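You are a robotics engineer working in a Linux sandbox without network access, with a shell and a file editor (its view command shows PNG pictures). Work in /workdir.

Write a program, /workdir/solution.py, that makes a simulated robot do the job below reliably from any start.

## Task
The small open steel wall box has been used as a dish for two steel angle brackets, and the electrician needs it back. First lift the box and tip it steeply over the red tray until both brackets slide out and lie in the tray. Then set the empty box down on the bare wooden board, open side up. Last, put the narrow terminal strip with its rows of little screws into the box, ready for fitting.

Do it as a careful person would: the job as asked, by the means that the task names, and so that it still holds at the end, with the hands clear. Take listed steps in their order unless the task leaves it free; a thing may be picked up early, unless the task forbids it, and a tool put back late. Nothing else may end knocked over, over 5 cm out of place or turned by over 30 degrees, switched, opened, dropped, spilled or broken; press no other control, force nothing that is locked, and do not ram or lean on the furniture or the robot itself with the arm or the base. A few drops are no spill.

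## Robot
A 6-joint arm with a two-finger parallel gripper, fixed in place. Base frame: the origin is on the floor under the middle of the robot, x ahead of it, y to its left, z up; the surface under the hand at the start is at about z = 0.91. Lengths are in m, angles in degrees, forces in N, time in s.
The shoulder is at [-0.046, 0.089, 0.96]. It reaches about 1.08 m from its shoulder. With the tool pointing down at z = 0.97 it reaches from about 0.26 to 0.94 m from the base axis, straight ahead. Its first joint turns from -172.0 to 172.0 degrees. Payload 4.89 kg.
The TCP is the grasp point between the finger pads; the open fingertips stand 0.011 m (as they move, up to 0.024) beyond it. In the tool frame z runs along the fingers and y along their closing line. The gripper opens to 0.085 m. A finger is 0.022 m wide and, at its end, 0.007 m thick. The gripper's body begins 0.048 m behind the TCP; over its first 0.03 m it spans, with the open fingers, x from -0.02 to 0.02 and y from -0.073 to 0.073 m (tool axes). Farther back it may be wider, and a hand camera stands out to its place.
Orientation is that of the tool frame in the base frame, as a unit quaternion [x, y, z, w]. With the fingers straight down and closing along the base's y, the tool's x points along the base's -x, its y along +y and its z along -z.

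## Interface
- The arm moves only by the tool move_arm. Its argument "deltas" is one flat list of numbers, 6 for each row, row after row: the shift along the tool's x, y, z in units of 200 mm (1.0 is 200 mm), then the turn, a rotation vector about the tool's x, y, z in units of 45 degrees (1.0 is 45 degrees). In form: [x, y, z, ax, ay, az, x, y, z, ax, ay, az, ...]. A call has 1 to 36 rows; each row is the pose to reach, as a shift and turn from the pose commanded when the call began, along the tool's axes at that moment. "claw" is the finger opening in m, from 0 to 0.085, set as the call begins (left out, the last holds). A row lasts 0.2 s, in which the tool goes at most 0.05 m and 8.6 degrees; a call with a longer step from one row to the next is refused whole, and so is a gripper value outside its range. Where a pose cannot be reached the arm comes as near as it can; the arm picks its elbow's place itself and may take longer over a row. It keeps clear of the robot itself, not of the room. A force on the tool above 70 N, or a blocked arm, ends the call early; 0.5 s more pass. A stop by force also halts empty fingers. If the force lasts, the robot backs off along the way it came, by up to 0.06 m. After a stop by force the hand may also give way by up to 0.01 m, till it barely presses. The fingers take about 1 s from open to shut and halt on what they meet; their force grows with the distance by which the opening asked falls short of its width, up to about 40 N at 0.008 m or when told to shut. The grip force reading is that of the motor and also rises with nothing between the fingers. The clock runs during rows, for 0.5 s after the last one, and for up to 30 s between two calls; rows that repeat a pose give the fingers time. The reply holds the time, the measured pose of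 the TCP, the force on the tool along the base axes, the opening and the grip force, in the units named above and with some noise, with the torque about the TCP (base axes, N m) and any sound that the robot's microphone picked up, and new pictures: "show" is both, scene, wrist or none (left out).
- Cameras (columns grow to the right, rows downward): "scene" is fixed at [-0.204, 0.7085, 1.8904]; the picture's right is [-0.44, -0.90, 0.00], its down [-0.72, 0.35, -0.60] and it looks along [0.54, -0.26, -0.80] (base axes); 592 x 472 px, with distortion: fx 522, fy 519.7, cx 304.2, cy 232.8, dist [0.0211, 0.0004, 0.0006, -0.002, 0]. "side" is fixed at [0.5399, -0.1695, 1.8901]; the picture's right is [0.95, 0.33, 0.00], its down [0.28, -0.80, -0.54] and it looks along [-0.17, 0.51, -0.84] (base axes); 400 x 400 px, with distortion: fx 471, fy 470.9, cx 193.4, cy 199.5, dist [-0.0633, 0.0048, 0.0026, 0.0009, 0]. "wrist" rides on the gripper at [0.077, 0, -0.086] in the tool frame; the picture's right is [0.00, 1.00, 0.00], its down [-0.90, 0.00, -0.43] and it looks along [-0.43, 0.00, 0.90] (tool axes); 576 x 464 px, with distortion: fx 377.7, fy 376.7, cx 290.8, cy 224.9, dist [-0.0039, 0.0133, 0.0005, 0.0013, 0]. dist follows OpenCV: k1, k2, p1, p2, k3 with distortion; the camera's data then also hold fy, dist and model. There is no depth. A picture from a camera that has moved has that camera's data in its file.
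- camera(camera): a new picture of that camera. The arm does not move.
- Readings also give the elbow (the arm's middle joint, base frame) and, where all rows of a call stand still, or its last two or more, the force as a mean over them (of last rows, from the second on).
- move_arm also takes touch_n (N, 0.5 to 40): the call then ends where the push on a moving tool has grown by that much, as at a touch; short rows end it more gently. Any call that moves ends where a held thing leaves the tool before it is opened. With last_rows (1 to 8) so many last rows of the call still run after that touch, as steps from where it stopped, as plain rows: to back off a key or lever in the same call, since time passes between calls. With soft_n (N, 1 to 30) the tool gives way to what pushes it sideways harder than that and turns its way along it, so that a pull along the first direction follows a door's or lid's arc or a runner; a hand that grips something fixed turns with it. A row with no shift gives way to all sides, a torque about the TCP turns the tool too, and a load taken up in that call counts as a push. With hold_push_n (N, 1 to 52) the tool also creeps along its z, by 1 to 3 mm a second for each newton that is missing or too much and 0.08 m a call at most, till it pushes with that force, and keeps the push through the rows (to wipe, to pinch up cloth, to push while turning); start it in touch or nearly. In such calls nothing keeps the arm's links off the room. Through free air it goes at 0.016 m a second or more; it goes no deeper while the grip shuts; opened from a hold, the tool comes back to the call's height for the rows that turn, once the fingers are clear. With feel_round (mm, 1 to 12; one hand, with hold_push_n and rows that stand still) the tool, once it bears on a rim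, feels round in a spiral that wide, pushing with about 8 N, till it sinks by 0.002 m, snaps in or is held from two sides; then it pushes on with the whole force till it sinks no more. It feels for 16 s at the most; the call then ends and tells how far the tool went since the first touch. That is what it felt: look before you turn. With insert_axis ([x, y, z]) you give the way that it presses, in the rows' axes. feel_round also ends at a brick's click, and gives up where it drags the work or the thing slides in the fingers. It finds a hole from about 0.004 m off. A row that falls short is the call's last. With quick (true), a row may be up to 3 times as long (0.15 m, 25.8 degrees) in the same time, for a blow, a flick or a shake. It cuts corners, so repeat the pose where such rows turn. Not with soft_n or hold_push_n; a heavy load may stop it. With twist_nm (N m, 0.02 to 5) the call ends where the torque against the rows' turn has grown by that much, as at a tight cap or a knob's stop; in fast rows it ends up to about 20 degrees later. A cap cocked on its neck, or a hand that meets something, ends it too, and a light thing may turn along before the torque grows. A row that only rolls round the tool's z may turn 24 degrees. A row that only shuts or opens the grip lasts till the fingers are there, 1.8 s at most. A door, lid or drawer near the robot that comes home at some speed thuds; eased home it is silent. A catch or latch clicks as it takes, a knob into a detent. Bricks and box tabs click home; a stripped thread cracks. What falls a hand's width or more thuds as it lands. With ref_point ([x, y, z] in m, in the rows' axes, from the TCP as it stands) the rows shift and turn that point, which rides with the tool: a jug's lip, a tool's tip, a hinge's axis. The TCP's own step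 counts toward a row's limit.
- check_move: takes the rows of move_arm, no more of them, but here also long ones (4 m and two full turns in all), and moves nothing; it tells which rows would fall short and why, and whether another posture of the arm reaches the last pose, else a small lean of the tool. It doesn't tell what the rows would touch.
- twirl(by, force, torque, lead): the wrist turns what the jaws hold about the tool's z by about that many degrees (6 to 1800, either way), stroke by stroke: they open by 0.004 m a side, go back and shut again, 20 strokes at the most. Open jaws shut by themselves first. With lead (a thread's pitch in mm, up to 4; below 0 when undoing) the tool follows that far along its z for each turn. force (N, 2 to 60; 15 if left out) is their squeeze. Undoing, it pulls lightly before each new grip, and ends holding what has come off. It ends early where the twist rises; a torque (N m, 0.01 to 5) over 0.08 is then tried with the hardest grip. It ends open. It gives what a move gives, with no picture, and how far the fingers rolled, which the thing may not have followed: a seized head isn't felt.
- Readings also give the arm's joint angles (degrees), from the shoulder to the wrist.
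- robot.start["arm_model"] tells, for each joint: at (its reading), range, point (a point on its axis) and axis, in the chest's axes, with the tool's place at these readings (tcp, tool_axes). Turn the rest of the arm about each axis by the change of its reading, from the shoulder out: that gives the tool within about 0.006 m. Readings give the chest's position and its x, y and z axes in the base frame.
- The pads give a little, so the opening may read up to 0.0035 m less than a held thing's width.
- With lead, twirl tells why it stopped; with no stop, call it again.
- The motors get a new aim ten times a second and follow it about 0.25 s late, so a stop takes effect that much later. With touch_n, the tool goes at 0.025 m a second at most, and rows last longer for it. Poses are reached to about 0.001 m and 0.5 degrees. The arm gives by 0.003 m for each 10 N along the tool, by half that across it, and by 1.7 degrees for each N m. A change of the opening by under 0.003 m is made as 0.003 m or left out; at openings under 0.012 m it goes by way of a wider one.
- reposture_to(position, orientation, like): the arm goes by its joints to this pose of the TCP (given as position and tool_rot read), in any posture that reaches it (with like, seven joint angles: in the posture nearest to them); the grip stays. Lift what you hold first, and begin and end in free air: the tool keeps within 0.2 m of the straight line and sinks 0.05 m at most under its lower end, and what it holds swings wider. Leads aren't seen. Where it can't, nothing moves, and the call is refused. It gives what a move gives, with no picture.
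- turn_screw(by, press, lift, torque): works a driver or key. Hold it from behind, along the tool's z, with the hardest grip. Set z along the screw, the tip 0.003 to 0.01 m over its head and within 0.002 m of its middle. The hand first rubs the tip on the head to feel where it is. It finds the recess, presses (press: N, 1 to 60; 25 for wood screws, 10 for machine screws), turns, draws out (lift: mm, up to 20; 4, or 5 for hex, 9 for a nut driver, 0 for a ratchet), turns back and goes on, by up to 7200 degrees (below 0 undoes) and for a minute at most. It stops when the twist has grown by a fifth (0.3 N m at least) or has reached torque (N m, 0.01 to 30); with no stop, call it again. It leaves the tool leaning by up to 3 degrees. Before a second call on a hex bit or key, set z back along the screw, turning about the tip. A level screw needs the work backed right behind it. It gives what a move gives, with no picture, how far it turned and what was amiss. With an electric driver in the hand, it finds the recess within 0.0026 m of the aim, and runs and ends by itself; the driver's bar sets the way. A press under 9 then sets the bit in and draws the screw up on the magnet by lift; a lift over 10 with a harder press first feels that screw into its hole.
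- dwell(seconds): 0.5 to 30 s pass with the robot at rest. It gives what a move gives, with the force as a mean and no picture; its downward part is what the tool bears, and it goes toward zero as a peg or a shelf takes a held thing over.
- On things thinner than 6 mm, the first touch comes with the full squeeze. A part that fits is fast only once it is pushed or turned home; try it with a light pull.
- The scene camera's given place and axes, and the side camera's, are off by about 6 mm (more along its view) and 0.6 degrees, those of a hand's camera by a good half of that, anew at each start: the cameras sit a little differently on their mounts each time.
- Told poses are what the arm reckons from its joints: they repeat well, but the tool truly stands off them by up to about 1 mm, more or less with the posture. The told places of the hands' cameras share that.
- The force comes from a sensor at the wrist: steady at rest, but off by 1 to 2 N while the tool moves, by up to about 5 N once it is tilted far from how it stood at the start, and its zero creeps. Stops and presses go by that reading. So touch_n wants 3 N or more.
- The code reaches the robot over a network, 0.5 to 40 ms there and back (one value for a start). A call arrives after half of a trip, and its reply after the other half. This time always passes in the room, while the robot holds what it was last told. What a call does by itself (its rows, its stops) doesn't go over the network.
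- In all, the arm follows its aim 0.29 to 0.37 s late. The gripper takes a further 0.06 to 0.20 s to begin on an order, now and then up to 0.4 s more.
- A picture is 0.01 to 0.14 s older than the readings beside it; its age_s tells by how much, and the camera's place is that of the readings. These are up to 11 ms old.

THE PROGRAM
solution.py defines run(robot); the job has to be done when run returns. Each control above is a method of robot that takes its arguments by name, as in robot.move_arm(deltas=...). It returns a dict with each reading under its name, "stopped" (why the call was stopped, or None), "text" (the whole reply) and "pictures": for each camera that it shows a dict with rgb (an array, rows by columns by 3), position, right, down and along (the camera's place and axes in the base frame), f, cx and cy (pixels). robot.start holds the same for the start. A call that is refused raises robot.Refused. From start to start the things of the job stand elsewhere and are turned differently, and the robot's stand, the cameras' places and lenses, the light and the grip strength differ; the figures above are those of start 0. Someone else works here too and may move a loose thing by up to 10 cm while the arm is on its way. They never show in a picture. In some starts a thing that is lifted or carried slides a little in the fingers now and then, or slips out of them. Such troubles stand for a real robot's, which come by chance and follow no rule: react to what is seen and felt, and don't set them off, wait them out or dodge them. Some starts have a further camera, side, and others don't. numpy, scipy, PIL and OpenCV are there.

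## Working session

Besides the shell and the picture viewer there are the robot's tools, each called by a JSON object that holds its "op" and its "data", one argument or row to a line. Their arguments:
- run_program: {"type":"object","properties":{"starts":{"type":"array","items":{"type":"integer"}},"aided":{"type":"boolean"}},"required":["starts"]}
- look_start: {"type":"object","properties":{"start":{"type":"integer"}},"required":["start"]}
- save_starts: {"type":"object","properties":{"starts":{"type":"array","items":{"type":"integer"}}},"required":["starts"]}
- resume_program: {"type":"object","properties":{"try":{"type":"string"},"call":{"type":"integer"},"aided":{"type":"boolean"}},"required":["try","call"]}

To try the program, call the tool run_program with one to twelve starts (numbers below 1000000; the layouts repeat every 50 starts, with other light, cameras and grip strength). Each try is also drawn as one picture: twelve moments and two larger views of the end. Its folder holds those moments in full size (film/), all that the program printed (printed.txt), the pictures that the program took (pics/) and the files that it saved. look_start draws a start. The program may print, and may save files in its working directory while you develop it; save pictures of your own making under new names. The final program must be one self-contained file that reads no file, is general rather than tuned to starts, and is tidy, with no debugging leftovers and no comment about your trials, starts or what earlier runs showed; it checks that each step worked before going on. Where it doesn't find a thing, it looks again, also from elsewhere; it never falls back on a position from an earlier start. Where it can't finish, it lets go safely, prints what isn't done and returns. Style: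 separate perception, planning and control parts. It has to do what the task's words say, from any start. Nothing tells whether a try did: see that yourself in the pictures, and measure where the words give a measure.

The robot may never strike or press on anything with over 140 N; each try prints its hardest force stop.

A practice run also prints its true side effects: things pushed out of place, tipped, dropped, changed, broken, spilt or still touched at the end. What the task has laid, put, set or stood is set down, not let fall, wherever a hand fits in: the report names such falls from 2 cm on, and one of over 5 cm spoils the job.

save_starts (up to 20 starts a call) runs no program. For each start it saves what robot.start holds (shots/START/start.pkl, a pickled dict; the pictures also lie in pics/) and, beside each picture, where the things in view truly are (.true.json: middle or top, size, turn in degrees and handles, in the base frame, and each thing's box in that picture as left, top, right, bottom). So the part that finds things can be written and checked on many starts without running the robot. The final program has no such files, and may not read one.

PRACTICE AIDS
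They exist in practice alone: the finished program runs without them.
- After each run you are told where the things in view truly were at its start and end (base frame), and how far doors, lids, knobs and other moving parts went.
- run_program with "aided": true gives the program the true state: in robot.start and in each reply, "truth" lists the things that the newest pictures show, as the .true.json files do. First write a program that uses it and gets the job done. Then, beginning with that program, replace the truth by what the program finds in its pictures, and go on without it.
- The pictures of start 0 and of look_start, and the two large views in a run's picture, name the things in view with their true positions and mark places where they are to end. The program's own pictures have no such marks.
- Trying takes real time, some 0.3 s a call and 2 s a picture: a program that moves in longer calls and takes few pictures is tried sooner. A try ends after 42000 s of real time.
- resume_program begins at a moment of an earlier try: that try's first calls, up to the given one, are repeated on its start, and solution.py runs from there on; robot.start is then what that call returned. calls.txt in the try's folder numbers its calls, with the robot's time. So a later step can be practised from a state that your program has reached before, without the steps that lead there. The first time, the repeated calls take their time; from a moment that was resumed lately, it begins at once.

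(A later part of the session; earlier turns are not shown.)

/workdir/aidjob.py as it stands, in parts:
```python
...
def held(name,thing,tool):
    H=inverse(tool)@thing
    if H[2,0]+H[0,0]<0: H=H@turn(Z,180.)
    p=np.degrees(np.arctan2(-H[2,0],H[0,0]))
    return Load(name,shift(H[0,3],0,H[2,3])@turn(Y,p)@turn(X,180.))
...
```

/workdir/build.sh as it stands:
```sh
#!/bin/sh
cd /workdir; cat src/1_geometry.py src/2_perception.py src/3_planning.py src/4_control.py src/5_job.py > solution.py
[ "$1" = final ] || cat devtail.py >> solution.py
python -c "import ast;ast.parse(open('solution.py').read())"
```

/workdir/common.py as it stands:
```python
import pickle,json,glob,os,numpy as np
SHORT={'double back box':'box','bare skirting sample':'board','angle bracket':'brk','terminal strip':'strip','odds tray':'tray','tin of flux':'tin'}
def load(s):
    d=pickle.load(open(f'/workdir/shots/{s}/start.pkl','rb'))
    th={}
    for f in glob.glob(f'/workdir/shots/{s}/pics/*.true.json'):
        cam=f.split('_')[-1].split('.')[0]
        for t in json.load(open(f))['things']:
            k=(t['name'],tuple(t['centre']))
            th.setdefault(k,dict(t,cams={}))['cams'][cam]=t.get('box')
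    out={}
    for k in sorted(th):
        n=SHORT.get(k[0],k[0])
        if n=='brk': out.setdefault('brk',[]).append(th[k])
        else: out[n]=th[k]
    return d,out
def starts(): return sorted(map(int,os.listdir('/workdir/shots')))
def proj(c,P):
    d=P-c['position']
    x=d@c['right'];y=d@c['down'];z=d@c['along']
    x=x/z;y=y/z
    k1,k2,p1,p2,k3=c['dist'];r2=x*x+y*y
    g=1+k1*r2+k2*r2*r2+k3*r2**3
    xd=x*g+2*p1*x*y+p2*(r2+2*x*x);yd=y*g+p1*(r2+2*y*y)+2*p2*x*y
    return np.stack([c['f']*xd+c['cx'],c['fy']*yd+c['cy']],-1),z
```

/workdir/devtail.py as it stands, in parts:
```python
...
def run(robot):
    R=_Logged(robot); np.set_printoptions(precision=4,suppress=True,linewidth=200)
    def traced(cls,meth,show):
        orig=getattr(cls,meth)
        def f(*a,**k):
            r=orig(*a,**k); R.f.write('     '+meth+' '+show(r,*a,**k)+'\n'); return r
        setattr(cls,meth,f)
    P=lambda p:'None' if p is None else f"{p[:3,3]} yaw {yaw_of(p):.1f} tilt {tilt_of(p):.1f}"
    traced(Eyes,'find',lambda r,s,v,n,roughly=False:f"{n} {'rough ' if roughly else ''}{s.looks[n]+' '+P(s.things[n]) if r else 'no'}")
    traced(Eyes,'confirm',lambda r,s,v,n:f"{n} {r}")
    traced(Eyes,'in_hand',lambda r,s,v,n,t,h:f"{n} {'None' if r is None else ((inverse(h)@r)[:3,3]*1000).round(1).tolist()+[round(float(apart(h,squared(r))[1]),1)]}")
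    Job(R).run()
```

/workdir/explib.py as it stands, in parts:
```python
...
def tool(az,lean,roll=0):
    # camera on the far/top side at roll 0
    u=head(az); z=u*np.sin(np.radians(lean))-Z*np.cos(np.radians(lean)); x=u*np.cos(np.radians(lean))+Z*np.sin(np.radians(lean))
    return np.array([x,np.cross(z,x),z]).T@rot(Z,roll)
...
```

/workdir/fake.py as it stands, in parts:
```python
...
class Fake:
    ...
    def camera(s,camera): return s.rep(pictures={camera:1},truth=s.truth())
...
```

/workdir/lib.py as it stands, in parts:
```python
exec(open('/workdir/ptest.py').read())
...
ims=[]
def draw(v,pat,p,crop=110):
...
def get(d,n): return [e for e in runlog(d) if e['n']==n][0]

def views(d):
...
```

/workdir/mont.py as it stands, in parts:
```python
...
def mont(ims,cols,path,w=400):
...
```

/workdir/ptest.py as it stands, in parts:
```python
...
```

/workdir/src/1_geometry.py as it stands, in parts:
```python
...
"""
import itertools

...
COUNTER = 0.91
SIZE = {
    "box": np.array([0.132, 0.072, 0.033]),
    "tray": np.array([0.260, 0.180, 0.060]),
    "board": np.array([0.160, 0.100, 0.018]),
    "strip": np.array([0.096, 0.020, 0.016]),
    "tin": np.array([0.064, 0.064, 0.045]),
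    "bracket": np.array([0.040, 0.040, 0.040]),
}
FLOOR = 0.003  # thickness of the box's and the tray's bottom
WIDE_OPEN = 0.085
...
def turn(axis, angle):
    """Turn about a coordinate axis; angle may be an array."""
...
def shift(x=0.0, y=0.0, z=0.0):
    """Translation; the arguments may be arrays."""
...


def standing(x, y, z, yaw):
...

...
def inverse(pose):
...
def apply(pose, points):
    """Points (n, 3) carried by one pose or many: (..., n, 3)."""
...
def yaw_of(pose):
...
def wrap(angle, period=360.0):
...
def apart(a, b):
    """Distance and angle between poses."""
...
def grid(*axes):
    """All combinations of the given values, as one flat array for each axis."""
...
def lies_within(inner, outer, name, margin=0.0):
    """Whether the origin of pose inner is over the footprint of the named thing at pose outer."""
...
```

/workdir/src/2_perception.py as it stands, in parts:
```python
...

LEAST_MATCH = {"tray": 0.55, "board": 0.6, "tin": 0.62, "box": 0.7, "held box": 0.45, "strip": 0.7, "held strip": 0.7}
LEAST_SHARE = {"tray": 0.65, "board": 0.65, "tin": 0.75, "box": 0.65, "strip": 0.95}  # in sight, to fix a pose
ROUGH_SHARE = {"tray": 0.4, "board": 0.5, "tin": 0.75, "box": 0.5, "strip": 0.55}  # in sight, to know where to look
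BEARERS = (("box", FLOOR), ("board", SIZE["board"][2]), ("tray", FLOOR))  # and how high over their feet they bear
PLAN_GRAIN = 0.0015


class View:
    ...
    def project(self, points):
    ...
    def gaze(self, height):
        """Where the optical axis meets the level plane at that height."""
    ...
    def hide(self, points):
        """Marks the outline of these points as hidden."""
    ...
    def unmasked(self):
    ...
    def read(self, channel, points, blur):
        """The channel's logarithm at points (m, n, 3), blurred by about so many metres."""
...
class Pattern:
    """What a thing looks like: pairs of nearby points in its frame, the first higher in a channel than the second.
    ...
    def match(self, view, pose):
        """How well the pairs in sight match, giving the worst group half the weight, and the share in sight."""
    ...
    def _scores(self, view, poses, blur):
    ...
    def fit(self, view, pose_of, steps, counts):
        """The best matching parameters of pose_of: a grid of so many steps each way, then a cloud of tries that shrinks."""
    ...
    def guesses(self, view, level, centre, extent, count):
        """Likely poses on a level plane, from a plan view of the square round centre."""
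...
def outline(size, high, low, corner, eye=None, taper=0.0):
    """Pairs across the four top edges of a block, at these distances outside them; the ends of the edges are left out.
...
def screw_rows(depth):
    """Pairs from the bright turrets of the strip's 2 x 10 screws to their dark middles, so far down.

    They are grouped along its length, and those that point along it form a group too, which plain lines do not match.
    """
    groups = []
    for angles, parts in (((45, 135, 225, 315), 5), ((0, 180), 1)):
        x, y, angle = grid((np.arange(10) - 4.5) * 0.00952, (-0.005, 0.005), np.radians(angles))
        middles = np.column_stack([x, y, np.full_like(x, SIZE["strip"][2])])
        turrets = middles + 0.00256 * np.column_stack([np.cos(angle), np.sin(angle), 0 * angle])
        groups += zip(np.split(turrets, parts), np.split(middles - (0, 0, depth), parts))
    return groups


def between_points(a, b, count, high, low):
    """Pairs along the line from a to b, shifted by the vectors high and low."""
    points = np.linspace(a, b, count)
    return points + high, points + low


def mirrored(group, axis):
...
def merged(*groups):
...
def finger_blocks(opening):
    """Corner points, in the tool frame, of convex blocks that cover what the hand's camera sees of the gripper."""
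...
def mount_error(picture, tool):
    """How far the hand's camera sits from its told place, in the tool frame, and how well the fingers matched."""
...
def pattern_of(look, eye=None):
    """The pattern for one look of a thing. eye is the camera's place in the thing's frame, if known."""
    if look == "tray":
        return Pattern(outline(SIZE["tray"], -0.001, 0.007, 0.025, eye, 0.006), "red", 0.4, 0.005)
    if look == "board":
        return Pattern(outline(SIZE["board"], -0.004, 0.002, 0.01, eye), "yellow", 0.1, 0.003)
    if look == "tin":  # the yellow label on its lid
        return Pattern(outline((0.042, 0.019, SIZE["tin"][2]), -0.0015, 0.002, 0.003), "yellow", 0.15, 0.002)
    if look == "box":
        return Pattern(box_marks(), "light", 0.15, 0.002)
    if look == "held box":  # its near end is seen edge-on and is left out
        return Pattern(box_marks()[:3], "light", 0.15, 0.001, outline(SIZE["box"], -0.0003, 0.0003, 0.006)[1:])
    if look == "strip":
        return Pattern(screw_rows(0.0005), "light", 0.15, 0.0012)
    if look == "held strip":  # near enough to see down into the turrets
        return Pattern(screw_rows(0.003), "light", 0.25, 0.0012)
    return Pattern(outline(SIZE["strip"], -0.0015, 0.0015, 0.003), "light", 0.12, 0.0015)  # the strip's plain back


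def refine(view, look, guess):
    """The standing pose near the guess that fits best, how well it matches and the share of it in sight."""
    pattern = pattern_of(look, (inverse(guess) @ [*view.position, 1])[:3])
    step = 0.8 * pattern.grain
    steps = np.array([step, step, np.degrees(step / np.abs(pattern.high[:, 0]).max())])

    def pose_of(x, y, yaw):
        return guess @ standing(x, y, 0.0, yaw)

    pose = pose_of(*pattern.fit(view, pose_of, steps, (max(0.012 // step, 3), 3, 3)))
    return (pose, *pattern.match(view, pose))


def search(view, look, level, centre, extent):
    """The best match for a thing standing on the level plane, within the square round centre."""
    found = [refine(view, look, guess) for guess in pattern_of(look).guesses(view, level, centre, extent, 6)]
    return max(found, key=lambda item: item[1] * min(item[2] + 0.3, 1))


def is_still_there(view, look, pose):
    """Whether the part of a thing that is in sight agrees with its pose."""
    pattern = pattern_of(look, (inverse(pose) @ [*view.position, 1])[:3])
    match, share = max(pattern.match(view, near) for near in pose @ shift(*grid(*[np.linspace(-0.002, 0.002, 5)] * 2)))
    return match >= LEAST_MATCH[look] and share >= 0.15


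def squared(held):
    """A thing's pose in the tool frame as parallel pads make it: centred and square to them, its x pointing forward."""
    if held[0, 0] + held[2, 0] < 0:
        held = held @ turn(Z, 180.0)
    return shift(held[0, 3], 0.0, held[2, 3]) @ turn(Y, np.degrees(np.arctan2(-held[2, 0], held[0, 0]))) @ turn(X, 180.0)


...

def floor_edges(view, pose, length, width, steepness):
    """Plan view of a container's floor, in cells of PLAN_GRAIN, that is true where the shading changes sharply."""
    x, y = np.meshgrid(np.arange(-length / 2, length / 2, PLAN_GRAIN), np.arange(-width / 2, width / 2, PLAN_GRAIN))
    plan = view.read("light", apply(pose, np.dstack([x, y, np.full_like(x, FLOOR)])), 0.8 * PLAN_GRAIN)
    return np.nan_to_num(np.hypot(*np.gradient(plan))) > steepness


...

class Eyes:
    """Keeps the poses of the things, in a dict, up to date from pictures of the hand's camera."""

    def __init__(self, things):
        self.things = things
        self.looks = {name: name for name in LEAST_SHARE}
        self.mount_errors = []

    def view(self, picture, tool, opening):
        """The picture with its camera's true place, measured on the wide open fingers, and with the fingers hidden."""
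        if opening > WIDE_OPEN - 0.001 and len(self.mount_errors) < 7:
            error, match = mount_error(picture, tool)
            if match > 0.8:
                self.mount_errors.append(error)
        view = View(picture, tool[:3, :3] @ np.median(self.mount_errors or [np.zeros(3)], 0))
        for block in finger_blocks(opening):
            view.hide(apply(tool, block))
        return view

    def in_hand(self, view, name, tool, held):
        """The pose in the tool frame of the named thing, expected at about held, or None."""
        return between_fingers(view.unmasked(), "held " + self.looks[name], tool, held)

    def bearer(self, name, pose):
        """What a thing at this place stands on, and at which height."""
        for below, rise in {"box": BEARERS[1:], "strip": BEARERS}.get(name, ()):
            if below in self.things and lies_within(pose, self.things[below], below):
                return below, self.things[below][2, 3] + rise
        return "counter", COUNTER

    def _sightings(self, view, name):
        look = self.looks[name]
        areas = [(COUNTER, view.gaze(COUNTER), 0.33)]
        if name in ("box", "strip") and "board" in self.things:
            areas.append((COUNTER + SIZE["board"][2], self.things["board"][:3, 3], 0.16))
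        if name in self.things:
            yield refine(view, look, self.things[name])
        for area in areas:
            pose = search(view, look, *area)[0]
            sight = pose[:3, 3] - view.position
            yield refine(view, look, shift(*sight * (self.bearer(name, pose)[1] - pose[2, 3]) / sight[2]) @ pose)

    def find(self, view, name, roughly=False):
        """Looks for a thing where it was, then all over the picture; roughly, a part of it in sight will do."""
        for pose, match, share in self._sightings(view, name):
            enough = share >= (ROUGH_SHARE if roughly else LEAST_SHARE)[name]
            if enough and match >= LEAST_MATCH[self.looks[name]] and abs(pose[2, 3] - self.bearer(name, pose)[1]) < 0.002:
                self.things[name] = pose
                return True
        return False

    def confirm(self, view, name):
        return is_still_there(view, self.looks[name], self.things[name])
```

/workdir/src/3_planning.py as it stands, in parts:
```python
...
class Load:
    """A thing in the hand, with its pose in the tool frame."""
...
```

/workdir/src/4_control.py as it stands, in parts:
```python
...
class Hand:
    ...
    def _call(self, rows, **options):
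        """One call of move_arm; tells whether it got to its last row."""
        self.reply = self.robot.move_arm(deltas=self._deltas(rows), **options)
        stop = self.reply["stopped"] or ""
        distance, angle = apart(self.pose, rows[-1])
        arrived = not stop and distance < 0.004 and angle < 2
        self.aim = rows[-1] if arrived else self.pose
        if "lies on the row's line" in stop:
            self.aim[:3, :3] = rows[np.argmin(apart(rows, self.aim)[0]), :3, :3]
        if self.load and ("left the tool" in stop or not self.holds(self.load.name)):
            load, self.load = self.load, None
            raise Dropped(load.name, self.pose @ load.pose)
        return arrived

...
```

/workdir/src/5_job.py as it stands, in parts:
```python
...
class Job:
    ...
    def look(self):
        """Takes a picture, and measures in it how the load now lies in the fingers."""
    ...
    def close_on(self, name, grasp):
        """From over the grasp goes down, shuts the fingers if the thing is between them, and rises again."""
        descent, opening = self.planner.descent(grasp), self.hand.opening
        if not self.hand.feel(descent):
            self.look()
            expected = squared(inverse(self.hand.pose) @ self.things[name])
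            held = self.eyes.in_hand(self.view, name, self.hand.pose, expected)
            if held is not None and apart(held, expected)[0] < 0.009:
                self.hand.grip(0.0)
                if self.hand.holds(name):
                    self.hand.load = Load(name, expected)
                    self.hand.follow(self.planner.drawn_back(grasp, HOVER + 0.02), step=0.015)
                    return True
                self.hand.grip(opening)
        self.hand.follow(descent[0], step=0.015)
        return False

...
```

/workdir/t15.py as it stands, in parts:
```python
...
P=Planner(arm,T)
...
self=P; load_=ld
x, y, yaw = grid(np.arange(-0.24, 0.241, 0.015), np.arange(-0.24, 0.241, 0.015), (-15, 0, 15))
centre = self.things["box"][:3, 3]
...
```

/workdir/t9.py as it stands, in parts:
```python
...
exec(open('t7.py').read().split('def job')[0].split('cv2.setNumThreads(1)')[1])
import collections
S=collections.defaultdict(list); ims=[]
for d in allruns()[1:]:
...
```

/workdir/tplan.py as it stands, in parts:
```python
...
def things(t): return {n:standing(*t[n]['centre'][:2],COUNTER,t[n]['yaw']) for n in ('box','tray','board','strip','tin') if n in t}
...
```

View /workdir/v/a.jpg

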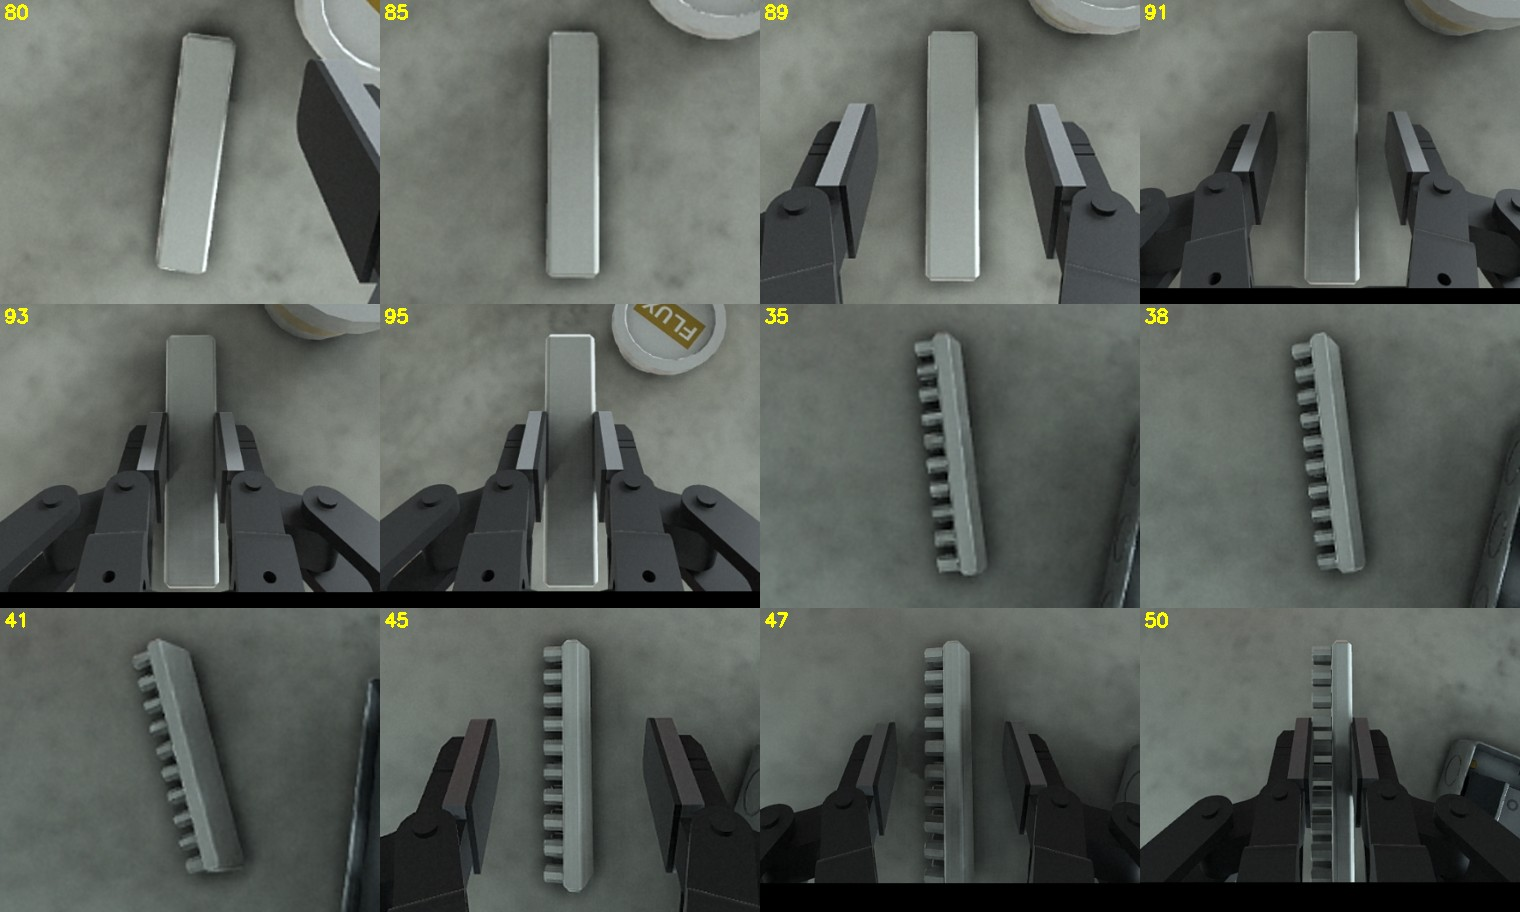

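```bash
cd /workdir; python - <<'E'
s=open('src/2_perception.py').read()
s=s.replace('''def between_points(a, b''','''def comb(side, roll):
    """Pairs for the strip on its side, rolled by so many degrees: from its turrets and its bar to the gaps between them."""
    length, width, height = SIZE["strip"]
    lying = turn(Z, 90.0 * (1 - side)) @ shift(z=0.0105) @ turn(X, roll) @ shift(z=-height / 2)
    x, way = grid(TURRETS, (-0.5, 0.5))
    turrets = np.column_stack(np.broadcast_arrays(x, 0.0075, 0.0125))
    gaps = turrets + np.outer(way, (TURRETS[1] - TURRETS[0], 0, 0))
    groups = list(zip(np.split(turrets, 4), np.split(gaps, 4)))
    groups.append(between_points(gaps[1], gaps[-2], 9, (0, 0.0025, -0.008), (0, 0, -0.002)))
    end = between_points((length / 2, width / 2, 0.002), (length / 2, width / 2, 0.006), 4, (-0.002, 0, 0), (0.002, 0, 0))
    groups.append(merged(end, mirrored(end, X)))
    return [[apply(lying, points) for points in group] for group in groups]


def between_points(a, b''')
s=s.replace("grid((np.arange(10) - 4.5) * 0.00952, (-0.005","grid(TURRETS, (-0.005")
s=s.replace("PLAN_GRAIN = 0.0015\n","PLAN_GRAIN = 0.0015\nTURRETS = (np.arange(10) - 4.5) * 0.00952  # the places of the strip's screws along it\n")
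s=s.replace('''    return Pattern(outline(SIZE["strip"], -0.0015, 0.0015, 0.003), "light", 0.12, 0.0015)  # the strip's plain back''','''    if look in ("strip's left", "strip's right"):
        return Pattern(comb(1 if "left" in look else -1, 105.0), "light", 0.15, 0.0012)
    if look in ("held strip's left", "held strip's right"):
        return Pattern([], "light", 0.15, 0.0012, comb(1 if "left" in look else -1, 90.0))
    if look == "strip's back":
        return Pattern(outline(SIZE["strip"], -0.0025, 0.0012, 0.003, eye), "light", 0.12, 0.0012)
    return Pattern([], "light", 0.12, 0.001, outline(SIZE["strip"], -0.0012, 0.0008, 0.003))  # its back, held''')
open('src/2_perception.py','w').write(s)
E
cat > t17.py <<'E'
exec(open('lib.py').read())
import time
looks=["strip","strip's left","strip's right","strip's back"]
for d,lo,hi,T in (('runs/010_start27',79,92,None),('runs/018_start52',33,48,None),('runs/014_start153',66,175,standing(0.647,0.686,.91,142))):
  for e,v in views(d):
    if not lo<=e['n']<=hi: continue
    t=[t for t in e['truth'] or [] if 'strip' in t['name']]
    S=T if T is not None else standing(*t[0]['centre'][:2],.91,t[0]['yaw']) if t else None
    if S is None: continue
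    uv=v.project(S[:3,3]); vis=0<uv[0]<576 and 0<uv[1]<464
    out=[]
    for lk in looks:
        p,m,sh=search(v,lk,.91,v.gaze(.91),.33); er=(inverse(S)@p)[:2,3]*1000
        out.append(f"{m:.2f}/{sh:.2f} "+(f"({er[0]:.0f},{er[1]:.0f},{wrap(yaw_of(p)-yaw_of(S),180):.0f})" if np.hypot(*er)<30 else 'far').ljust(12))
    print(e['n'],'V' if vis else '-',*out)
E
time python t17.py
```

```text
80 V 0.44/1.00 far          0.38/1.00 far          0.43/0.76 far          0.98/1.00 (-1,2,0)    
85 V 0.34/1.00 far          0.25/1.00 far          0.44/1.00 far          1.00/1.00 (-1,1,0)    
89 V 0.25/1.00 far          0.31/1.00 far          0.32/1.00 far          1.00/1.00 (-1,1,0)    
91 V 0.48/0.53 far          0.35/0.78 far          0.25/1.00 far          0.85/1.00 (-2,1,0)    
35 V 0.59/1.00 (-7,0,-0)    0.55/1.00 (-12,-11,2)  1.00/1.00 (-2,-1,-0)   0.52/1.00 (-2,-1,1)   
38 V 0.58/1.00 (-6,0,-1)    0.41/1.00 (-11,-11,-0) 1.00/1.00 (-1,-1,-0)   0.57/1.00 (-1,-2,1)   
41 V 0.54/1.00 (-6,-1,-0)   0.43/1.00 (9,-11,2)    0.99/1.00 (-1,0,-0)    0.53/1.00 far         
45 V 0.52/1.00 (-6,-0,-0)   0.39/1.00 (-1,-14,1)   0.99/1.00 (-1,-1,0)    0.39/1.00 (-0,-1,1)   
47 V 0.50/0.80 (13,1,0)     0.33/0.86 (-1,-11,3)   0.97/0.86 (-1,1,0)     0.39/0.75 (-0,-2,-1)  
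67 V 0.40/0.70 (-6,-3,0)    0.67/0.62 (-1,8,-0)    0.99/0.62 (-2,-2,-1)   0.85/0.60 (1,-1,-1)   
70 V 0.69/0.97 (4,7,2)      0.48/0.84 (9,18,-1)    0.99/1.00 (-0,0,-1)    0.31/0.98 (-0,-1,-1)  
73 V 0.51/0.53 (-6,-4,-2)   0.56/0.68 (-20,8,-2)   1.00/0.49 (-2,-3,-2)   0.31/1.00 far         
76 V 0.19/1.00 far          0.29/0.92 far          0.30/0.92 far          -0.06/1.00 far         
79 V 0.48/1.00 (-4,4,-1)    0.70/1.00 (-9,11,-2)   0.94/1.00 (1,0,1)      0.36/1.00 far         
82 V 0.83/0.45 (2,17,13)    0.36/1.00 far          1.00/0.49 (-4,11,-1)   0.35/1.00 far         
85 V 0.76/0.53 (-19,14,3)   0.97/0.73 (2,20,-1)    0.81/0.76 (4,12,-2)    0.50/0.71 far         
88 - 0.28/1.00 far          0.32/1.00 far          0.22/1.00 far          0.39/1.00 far         
91 - 0.28/1.00 far          0.23/1.00 far          0.33/0.76 far          0.65/0.77 far         
94 - 0.16/1.00 far          0.28/1.00 far          0.32/1.00 far          0.38/1.00 far         
97 - 0.20/1.00 far          0.29/1.00 far          0.36/1.00 far          0.36/1.00 far         
100 - 0.30/0.70 far          0.35/0.70 far          0.34/1.00 far          0.52/1.00 far         
103 - 0.29/1.00 far          0.26/0.95 far          0.25/0.78 far          0.27/0.60 far         
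106 - 0.39/1.00 far          0.25/1.00 far          0.26/1.00 far          0.57/0.77 far         
109 - 0.44/1.00 far          0.33/1.00 far          0.34/1.00 far          0.39/1.00 far         
112 - 0.27/1.00 far          0.42/1.00 far          0.38/0.92 far          0.35/1.00 far         
115 - 0.48/1.00 far          0.46/1.00 far          0.33/1.00 far          0.38/1.00 far         
121 - 0.25/1.00 far          0.33/1.00 far          0.35/1.00 far          0.32/1.00 far         
125 - 0.24/1.00 far          0.44/0.97 far          0.37/1.00 far          0.32/1.00 far         
129 - 0.53/0.40 far          0.26/1.00 far          0.29/0.76 far          0.27/0.73 far         
132 - 0.10/0.68 far          0.17/1.00 far          0.18/1.00 far          0.17/1.00 far         
136 V 0.73/1.00 (-5,8,0)     0.60/1.00 (11,12,-8)   0.96/1.00 (-1,1,-1)    0.19/1.00 (-1,-1,-2)  
139 V 0.49/1.00 (5,6,2)      0.41/1.00 (10,12,-3)   0.99/1.00 (-0,-0,-1)   0.47/1.00 (-0,-0,-1)  
142 V 0.73/1.00 (5,7,0)      0.57/1.00 (-12,9,3)    1.00/1.00 (-0,1,-1)    0.30/1.00 far         
147 V 0.50/1.00 (4,1,-1)     0.58/1.00 (-10,9,1)    0.99/1.00 (-0,-3,-1)   0.79/1.00 (-1,-1,-1)  
151 V 0.47/1.00 (-5,9,3)     0.48/1.00 (-20,9,1)    0.99/1.00 (0,-1,-0)    0.64/1.00 (-0,-1,-0)  
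154 V 0.56/1.00 (6,5,-1)     0.69/1.00 (-9,14,1)    0.99/1.00 (0,0,-0)     0.40/1.00 far         
157 V 0.49/1.00 (4,1,-0)     0.58/1.00 (-22,8,-1)   1.00/1.00 (-1,-1,-0)   0.50/1.00 (-1,-1,-1)  
160 V 0.37/1.00 (-4,1,-1)    0.71/1.00 (-9,11,-3)   0.94/1.00 (1,-0,0)     0.56/0.88 far         
163 V 0.61/0.62 (-9,14,2)    0.98/0.68 (-6,22,2)    0.86/0.76 (4,12,-2)    0.48/0.50 far         
166 V 0.22/1.00 far          0.33/1.00 far          0.88/0.38 (-0,-3,1)    0.47/0.69 far         
169 V 0.89/0.45 (2,17,14)    0.34/1.00 far          1.00/0.51 (-4,11,1)    0.39/1.00 far         
172 - 0.28/1.00 far          0.36/0.73 far          0.41/0.84 far          0.40/1.00 far         
175 - 0.23/1.00 far          0.43/0.70 far          0.32/0.70 far          0.35/1.00 far         
real	3m42.593s
user	3m2.311s
sys	0m9.940s
```

```bash
cd /workdir; python - <<'E'
import json
L=json.load(open('runs/014_start153/log.json'))
for e in L[877:883]: print(e['n'],e['tag'],e['rep'].get('text','')[:700].replace('\n',' | '),'\n')
E
grep -n "^880\|^ *880\|^#880" runs/014_start153/calls.txt | cut -c1-300; tail -3 runs/014_start153/calls.txt | cut -c1-300
```

```text
877 lay_strip/locate/go every row is in reach 

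878 lay_strip/locate/go clock: 1507.7 | position: [0.6954, -0.215, 1.1793] | tool_rot: [0.875, -0.157, 0.432, 0.155] | force: [0.3, -1.7, -0.7] | wrist_torque: [0.1, -0.1, 0.12] | opening: 0.0848 | gripper_force: 0.1 | joint angles: [-30.3, 5.1, 0.0, 106.7, 166.4, 89.7, 170.2] | elbow: [0.096, -0.0131, 1.3831] | joints allow a turn about the tool's z of: [0.0, -340.0] | chest position: [0.0001, 0.0002, 0.96] | chest axes: [[1.0, 0.0, 0.0], [0.0, 1.0, 0.0], [0.0, 0.0, 1.0]] 

879 lay_strip/locate/inspect/look_at/go every row is in reach 

880 lay_strip/locate/inspect/look_at/go clock: 1514.7 | position: [0.5985, 0.6334, 1.0485] | tool_rot: [0.877, 0.406, 0.236, -0.106] | force: [-0.3, 0.5, -1.0] | wrist_torque: [0.07, -0.06, -0.02] | opening: 0.0848 | gripper_force: 0.1 | joint angles: [38.8, 33.3, 0.0, 72.3, 135.2, 84.9, 170.5] | elbow: [0.2381, 0.1521, 1.315] | joints allow a turn about the tool's z of: [0.0, -340.0] | chest position: [0.0001, 0.0002, 0.96] | chest axes: [[1.0, 0.0001, 0.0], [-0.0001, 1.0, 0.0], [0.0, 0.0, 1.0]] 

881 stand_clear/go every row is in reach 

882 stand_clear/go clock: 1516.1 | position: [0.5988, 0.6332, 1.1082] | tool_rot: [0.877, 0.405, 0.235, -0.106] | force: [0.0, 0.6, -1.5] | wrist_torque: [0.06, -0.06, -0.02] | opening: 0.0848 | gripper_force: 0.0 | joint angles: [38.8, 31.6, 0.0, 66.2, 127.3, 84.8, 170.5] | elbow: [0.229, 0.145, 1.3221] | joints allow a turn about the tool's z of: [0.0, -340.0] | chest position: [0.0001, 0.0002, 0.96] | chest axes: [[1.0, 0.0, 0.0], [0.0, 1.0, 0.0], [0.0, 0.0, 1.0]] 

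880:880 1514.7 s move_arm
880 1514.7 s move_arm
881 1514.8 s check_move
882 1516.1 s move_arm
```

```bash
cd /workdir; python - <<'E'
import json,glob,numpy as np
from common import SHORT
for d in sorted(glob.glob('runs/0*_start*')):
    try: L=json.load(open(d+'/log.json'))
    except Exception: continue
    last={}; out=[]; closed=False
    for e in L:
        op=e['rep'].get('opening')
        for t in e['rep'].get('truth') or []:
            n=SHORT.get(t['name'])
            if n in('tray','board','tin','box','strip'):
                c=np.array(t['centre'])
                if n in last and np.linalg.norm(c-last[n][0])>.012 and (n in('tray','board','tin') or (abs(c[2]-last[n][0][2])<.002 and c[2]<.93)): out.append(f"{n} #{last[n][1]}-{e['n']} {e['tag'][:16]} {np.linalg.norm(c-last[n][0])*1000:.0f}mm")
                last[n]=(c,e['n'])
    if out: print(d[5:],out)
E
```

```text
008_start7 ['box #20-21 box_closed 21mm']
009_start13 ['strip #83-84 strip_near 81mm']
009_start17 ['strip #59-60 strip_far 54mm', 'strip #61-62 strip_near 13mm']
009_start2 ['strip #62-63 strip_near 51mm']
010_start24 ['strip #71-72 strip_near 65mm']
018_start55 ['strip #27-28  59mm']
```

```bash
cd /workdir; cat > t18.py <<'E'
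exec(open('lib.py').read())
d='runs/014_start163'; B=standing(0.4755,0.6287,.91,44.7); pat=pattern_of('held box')
for e,v in views(d):
    if e['n'] in (39,45):
        v=v.unmasked(); tool=e['pose']; held=squared(inverse(tool)@B)
        def pose_of(x, y, z, roll, pitch, yaw): return tool @ shift(x, y, z) @ turn(X, roll) @ turn(Y, pitch) @ turn(Z, yaw) @ held
        for counts in ((9,0,9,0,12,0),(2,1,2,0,2,0)):
            b=pat.fit(v,pose_of,np.array([0.0016, 0.0008, 0.0016, 1, 1.5, 1]),counts); p=pose_of(*b)
            print(e['n'],b[:3]*1000,b[3:],pat.match(v,p),pat._scores(v,p[None],.25)[0].round(3))
            if e['n']==39: ims.append((str(counts),draw(v,pat,p,230)))
mont(ims,2,'v/a.jpg',640)
E
python t18.py
```

```text
39 [13.8 -0.8  6.6] [ 2.   0.2 -3.8] (np.float32(0.5265868), np.float64(0.7551020408163265)) 0.822
39 [-1.6 -0.6  2.5] [-2.5 -0.1 -4.8] (np.float32(0.9187389), np.float64(0.8979591836734694)) 1.038
45 [-1.7 -0.4  2.2] [-2.4 -0.1 -4.8] (np.float32(0.9008465), np.float64(0.8979591836734694)) 1.031
45 [-1.7 -0.4  2.2] [-2.4 -0.1 -4.8] (np.float32(0.9008081), np.float64(0.8979591836734694)) 1.031
```

View /workdir/v/a.jpg

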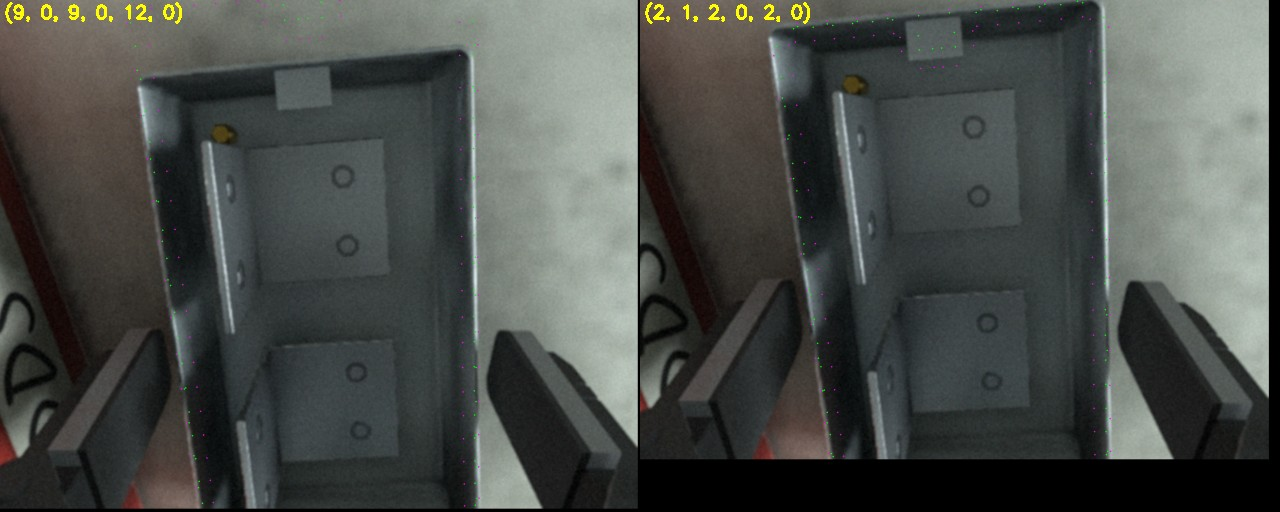

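```bash
cd /workdir; python - <<'E'
def sub(path,pairs):
    s=open(path).read()
    for a,b in pairs:
        assert s.count(a)==1,(path,a,s.count(a))
        s=s.replace(a,b)
    open(path,'w').write(s)
s=open('src/2_perception.py').read()
a=s.index("def squared(held)"); b=s.index("def floor_edges")
s=s[:a]+'''def forward(held):
    """A thing's pose in the tool frame, turned end for end if need be so that its x points forward."""
    return held if held[0, 0] + held[2, 0] >= 0 else held @ turn(Z, 180.0)


def squared(held):
    """A thing's pose in the tool frame as parallel pads make it: centred and square to them."""
    return shift(held[0, 3], 0.0, held[2, 3]) @ turn(Y, np.degrees(np.arctan2(-held[2, 0], held[0, 0]))) @ turn(X, 180.0)


def between_fingers(view, look, tool, held):
    """Sightings of a thing in the hand: near its pose held in the tool frame, and after it has slid and pivoted."""
    pattern = pattern_of(look)

    def pose_of(x, y, z, roll, pitch, yaw):
        return tool @ shift(x, y, z) @ turn(X, roll) @ turn(Y, pitch) @ turn(Z, yaw) @ held

    for counts in ((2, 1, 2, 0, 2, 1), (9, 0, 9, 0, 12, 0)):
        pose = pose_of(*pattern.fit(view, pose_of, np.array([0.0016, 0.0008, 0.0016, 1, 1.5, 1]), counts))
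        yield Sighting(look, pose, *pattern.match(view, pose))


'''+s[b:]
a=s.index("def refine("); b=s.index("def is_still_there")
s=s[:a]+'''def refine(view, look, guess):
    """The sighting of a standing thing that fits best near the guess."""
    pattern = pattern_of(look, (inverse(guess) @ [*view.position, 1])[:3])
    step = 0.8 * pattern.grain
    steps = np.array([step, step, np.degrees(step / np.abs(pattern.high[:, 0]).max())])

    def pose_of(x, y, yaw):
        return guess @ standing(x, y, 0.0, yaw)

    pose = pose_of(*pattern.fit(view, pose_of, steps, (max(0.012 // step, 3), 3, 3)))
    return Sighting(look, pose, *pattern.match(view, pose))


def search(view, look, level, centre, extent):
    """The best sighting of a thing standing on the level plane, within the square round centre."""
    found = [refine(view, look, guess) for guess in pattern_of(look).guesses(view, level, centre, extent, 6)]
    return max(found, key=lambda sighting: sighting.match * min(sighting.share + 0.3, 1))


def best_pose(sightings, share):
    """The pose of the best sighting among those that match well enough with this share in sight, or None."""
    good = [sighting for sighting in sightings if sighting.match >= LEAST_MATCH[sighting.look] and sighting.share >= share]
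    return max(good, key=lambda sighting: sighting.match).pose if good else None


'''+s[b:]
a=s.index("class Eyes:")
s=s[:a]+'''class Eyes:
    """Keeps the poses of the things, in a dict, up to date from pictures of the hand's camera."""

    def __init__(self, things):
        self.things = things
        self.fallen = set()  # names of the things that may lie any way up
        self.mount_errors = []

    def view(self, picture, tool, opening):
        """The picture with its camera's true place, measured on the wide open fingers, and with the fingers hidden."""
        if opening > WIDE_OPEN - 0.001 and len(self.mount_errors) < 7:
            error, match = mount_error(picture, tool)
            if match > 0.8:
                self.mount_errors.append(error)
        view = View(picture, tool[:3, :3] @ np.median(self.mount_errors or [np.zeros(3)], 0))
        for block in finger_blocks(opening):
            view.hide(apply(tool, block))
        return view

    def _looks(self, name):
        return (name, *FALLEN_LOOKS.get(name, ())) if name in self.fallen else (name,)

    def in_hand(self, view, name, tool, held):
        """The pose in the tool frame of the named thing, expected at about held, or None."""
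        view = view.unmasked()
        pose = best_pose([s for look in self._looks(name) for s in between_fingers(view, "held " + look, tool, held)], 0.6)
        return None if pose is None else inverse(tool) @ pose

    def bearer(self, name, pose):
        """What a thing at this place stands on, and at which height."""
        for below, rise in {"box": BEARERS[1:], "strip": BEARERS}.get(name, ()):
            if below in self.things and lies_within(pose, self.things[below], below):
                return below, self.things[below][2, 3] + rise
        return "counter", COUNTER

    def _sightings(self, view, name, look):
        """Sightings where the thing was, anywhere on the counter and on the board."""
        areas = [(COUNTER, view.gaze(COUNTER), 0.33)]
        if name in ("box", "strip") and "board" in self.things:
            areas.append((COUNTER + SIZE["board"][2], self.things["board"][:3, 3], 0.16))
        if name in self.things:
            yield refine(view, look, self.things[name])
        for area in areas:
            pose = search(view, look, *area).pose
            sight = pose[:3, 3] - view.position
            yield refine(view, look, shift(*sight * (self.bearer(name, pose)[1] - pose[2, 3]) / sight[2]) @ pose)

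    def find(self, view, name, roughly=False):
        """Looks for a thing where it was, then all over the picture; roughly, a part of it in sight will do."""
        for sightings in zip(*[self._sightings(view, name, look) for look in self._looks(name)]):
            borne = [s for s in sightings if abs(s.pose[2, 3] - self.bearer(name, s.pose)[1]) < 0.002]
            pose = best_pose(borne, (ROUGH_SHARE if roughly else LEAST_SHARE)[name])
            if pose is not None:
                self.things[name] = pose
                return True
        return False

    def confirm(self, view, name):
        return is_still_there(view, name, self.things[name])
'''
open('src/2_perception.py','w').write(s)
sub('src/2_perception.py',[('''LEAST_MATCH = {"tray": 0.55, "board": 0.6, "tin": 0.62, "box": 0.7, "held box": 0.45, "strip": 0.7, "held strip": 0.7}
''','''FALLEN_LOOKS = {"strip": ("strip's left", "strip's right", "strip's back")}
LEAST_MATCH = {"tray": 0.55, "board": 0.6, "tin": 0.62, "box": 0.7, "held box": 0.45, "strip": 0.7, "held strip": 0.7}
LEAST_MATCH |= {look: 0.82 for look in FALLEN_LOOKS["strip"]} | {"held " + look: 0.55 for look in FALLEN_LOOKS["strip"]}
'''),
('''along it


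class View:''','''along it

Sighting = collections.namedtuple("Sighting", "look pose match share")  # share: how much of it is in sight


class View:''')])
sub('src/1_geometry.py',[("import itertools","import collections\nimport itertools"),('''    "bracket": np.array([0.040, 0.040, 0.040]),\n''','')])
sub('src/3_planning.py',[("np.arange(-0.24, 0.241, 0.015), (-15, 0, 15))","np.arange(-0.24, 0.241, 0.015), np.arange(-45, 46, 15))")])
sub('src/4_control.py',[('''        arrived = not stop and distance < 0.004 and angle < 2
        self.aim = rows[-1] if arrived else self.pose
        if "lies on the row's line" in stop:
''','''        arrived = not stop and distance < 0.004 + 0.015 * apart(self.aim, rows[-1])[0] and angle < 2
        self.aim = self.pose
        if arrived:
            self.aim[:3, :3] = rows[-1, :3, :3]
        elif "lies on the row's line" in stop:
''')])
sub('src/5_job.py',[("expected = squared(inverse(self.hand.pose) @ self.things[name])","expected = forward(inverse(self.hand.pose) @ self.things[name])"),
("Load(name, expected)","Load(name, squared(expected))")])
sub('devtail.py',[("{s.looks[n]+' '+P(s.things[n])","{P(s.things[n])")])
E
cat > t19.py <<'E'
exec(open('lib.py').read())
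for d,ns in (('runs/010_start27',range(91,104)),('runs/018_start52',(47,50))):
  for e,v in views(d):
    t=[t for t in e['truth'] or [] if 'strip' in t['name']]
    if e['n'] not in ns or not t: continue
    S=standing(*t[0]['centre'][:2],t[0]['centre'][2]-(.008 if '27' in d else .010),t[0]['yaw']); tool=e['pose']; h=squared(forward(inverse(tool)@S))
    for off in (shift(),shift(.008,0,.004)@turn(Y,8.)):
      out=[]
      for lk in ('strip',)+FALLEN_LOOKS['strip']:
        s=max(between_fingers(v.unmasked(),'held '+lk,tool,off@h),key=lambda s:s.match); g=squared(inverse(tool)@s.pose); er=(inverse(h)@g)[:3,3]*1000
        out.append(f"{s.match:.2f}/{s.share:.2f} ({er[0]:.0f},{er[2]:.0f},{apart(h,g)[1]:.0f})".ljust(23))
      print(e['n'],*out)
E
python t19.py; python t15.py | sed -n 11,16p
```

```text
91 0.06/0.65 (-27,21,12)   0.67/0.89 (2,3,10)      0.56/0.73 (-6,26,15)    0.99/1.00 (2,-2,2)     
91 0.07/1.00 (9,-3,6)      0.50/0.86 (-1,3,8)      0.47/1.00 (16,27,11)    0.99/1.00 (2,-2,2)     
93 0.17/0.72 (-21,7,2)     0.39/0.84 (-1,14,12)    0.78/0.86 (-0,7,9)      0.99/1.00 (2,-2,3)     
93 0.07/0.85 (-15,1,14)    0.61/1.00 (7,3,1)       0.66/0.84 (-3,5,1)      0.99/1.00 (2,-2,3)     
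95 0.24/0.70 (-24,17,19)   0.64/1.00 (11,11,0)     0.65/1.00 (15,29,19)    0.98/1.00 (2,2,12)     
95 0.22/1.00 (7,4,3)       0.69/1.00 (27,15,11)    0.56/1.00 (15,24,14)    0.98/1.00 (2,2,12)     
98 0.23/0.95 (-5,1,4)      0.46/1.00 (2,-0,20)     0.57/0.78 (-9,11,10)    0.99/1.00 (1,0,7)      
98 0.21/0.80 (-14,7,6)     0.66/1.00 (10,9,9)      0.61/1.00 (35,8,15)     0.99/1.00 (1,1,8)      
101 0.24/0.75 (-25,4,16)    0.61/1.00 (4,2,12)      0.81/1.00 (6,11,15)     1.00/1.00 (1,-0,2)     
101 0.24/0.85 (-16,3,19)    0.86/0.97 (2,2,9)       0.62/0.89 (3,6,4)       1.00/1.00 (1,-0,2)     
47 0.58/0.80 (-15,5,15)    0.55/0.78 (-1,11,15)    0.99/0.86 (-0,-5,2)     0.83/0.75 (-1,7,6)     
47 0.48/0.90 (-5,-3,4)     0.55/0.78 (-1,11,15)    0.99/0.86 (-0,-5,2)     0.83/0.75 (-1,7,6)     
50 0.48/1.00 (0,-11,8)     0.72/0.68 (-19,9,11)    0.89/0.84 (0,1,7)       0.73/0.75 (-7,-11,1)   
50 0.48/1.00 (0,-10,7)     0.55/1.00 (8,-4,1)      0.75/1.00 (6,-20,7)     0.80/1.00 (4,-17,11)   
193
[0.506 0.599 0.91 ] 26.550315240865853 [  44.764    0.573    0.193  -14.134   94.594 -162.357] 4
[0.521 0.629 0.91 ] 26.550315240865853 [  45.64     0.606    0.193  -14.064   94.807 -161.504] 4
[0.491 0.584 0.91 ] 26.550315240865853 [  44.756    0.551    0.193  -14.135   94.592 -162.364] 4
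[0.521 0.614 0.91 ] 26.550315240865853 [  44.771    0.594    0.193  -14.133   94.596 -162.349] 4
[0.506 0.584 0.91 ] 26.550315240865853 [  43.836    0.56     0.193  -14.204   94.367 -163.259] 4
```

```bash
cd /workdir; cat > sub.py <<'E'
def sub(path,pairs):
    s=open(path).read()
    for a,b in pairs:
        assert s.count(a)==1,(path,a,s.count(a))
        s=s.replace(a,b)
    open(path,'w').write(s)
def between(path,a,b,new):
    s=open(path).read(); i=s.index(a); j=s.index(b,i) if b else len(s)
    open(path,'w').write(s[:i]+new+s[j:])
E
python - <<'E'
from sub import *
between('src/2_perception.py','''    if look in ("strip's left", "strip's right")''','''

def refine''','''    if look.endswith("strip's back"):
        return Pattern(outline(SIZE["strip"], -0.0025, 0.0012, 0.003, eye), "light", 0.12, 0.0012)
    return Pattern(comb(1 if look.endswith("strip's left") else -1), "light", 0.15, 0.0012)
''')
sub('src/2_perception.py',[('''def comb(side, roll):
    """Pairs for the strip on its side, rolled by so many degrees: from its turrets and its bar to the gaps between them."""''','''def comb(side):
    """Pairs for the strip lying on one side or the other: from its turrets and its bar to the gaps between them."""'''),("turn(X, roll) @ shift(z=-height / 2)","turn(X, 105.0) @ shift(z=-height / 2)")])
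E
python t19.py
```

```text
91 0.06/0.65 (-27,21,12)   0.15/0.86 (-0,10,14)    0.14/0.81 (-4,12,2)     0.87/1.00 (2,-1,10)    
91 0.07/1.00 (9,-3,6)      0.16/0.86 (0,11,15)     0.24/0.78 (-4,20,16)    0.87/1.00 (2,-1,10)    
93 0.17/0.72 (-21,7,2)     0.27/0.78 (-6,17,14)    0.25/0.81 (-2,13,16)    0.88/0.79 (1,8,18)     
93 0.07/0.85 (-15,1,14)    0.28/0.81 (-2,14,18)    0.33/0.86 (-1,14,20)    0.86/0.79 (1,5,10)     
95 0.24/0.70 (-24,17,19)   0.26/0.81 (-1,17,14)    0.35/0.86 (-0,15,20)    0.69/0.71 (-3,21,12)   
95 0.22/1.00 (7,4,3)       0.27/0.81 (-1,17,14)    0.38/0.86 (1,16,18)     0.69/0.71 (-3,21,12)   
98 0.23/0.95 (-5,1,4)      0.24/0.81 (-3,15,8)     0.37/0.86 (-0,17,19)    0.74/0.75 (-3,17,8)    
98 0.21/0.80 (-14,7,6)     0.24/0.84 (-1,14,14)    0.32/0.84 (-1,12,12)    0.67/0.79 (0,10,16)    
101 0.24/0.75 (-25,4,16)    0.20/0.89 (0,-1,12)     0.47/0.89 (-1,-3,12)    0.83/1.00 (3,6,20)     
101 0.24/0.85 (-16,3,19)    0.20/1.00 (2,-6,3)      0.33/1.00 (0,-9,7)      0.83/1.00 (3,6,20)     
47 0.58/0.80 (-15,5,15)    0.34/0.78 (-4,11,5)     0.99/0.86 (-0,-4,2)     0.51/0.79 (2,-5,6)     
47 0.48/0.90 (-5,-3,4)     0.26/0.78 (-3,12,11)    0.99/0.86 (-0,-4,2)     0.51/0.79 (2,-5,6)     
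50 0.48/1.00 (0,-11,8)     0.16/0.70 (-21,-7,7)    0.68/0.86 (-5,-17,5)    0.59/0.71 (-17,-10,20) 
50 0.48/1.00 (0,-10,7)     0.15/0.78 (-11,-7,6)    0.80/0.89 (3,-14,2)     0.47/0.75 (-8,-7,9)    
```

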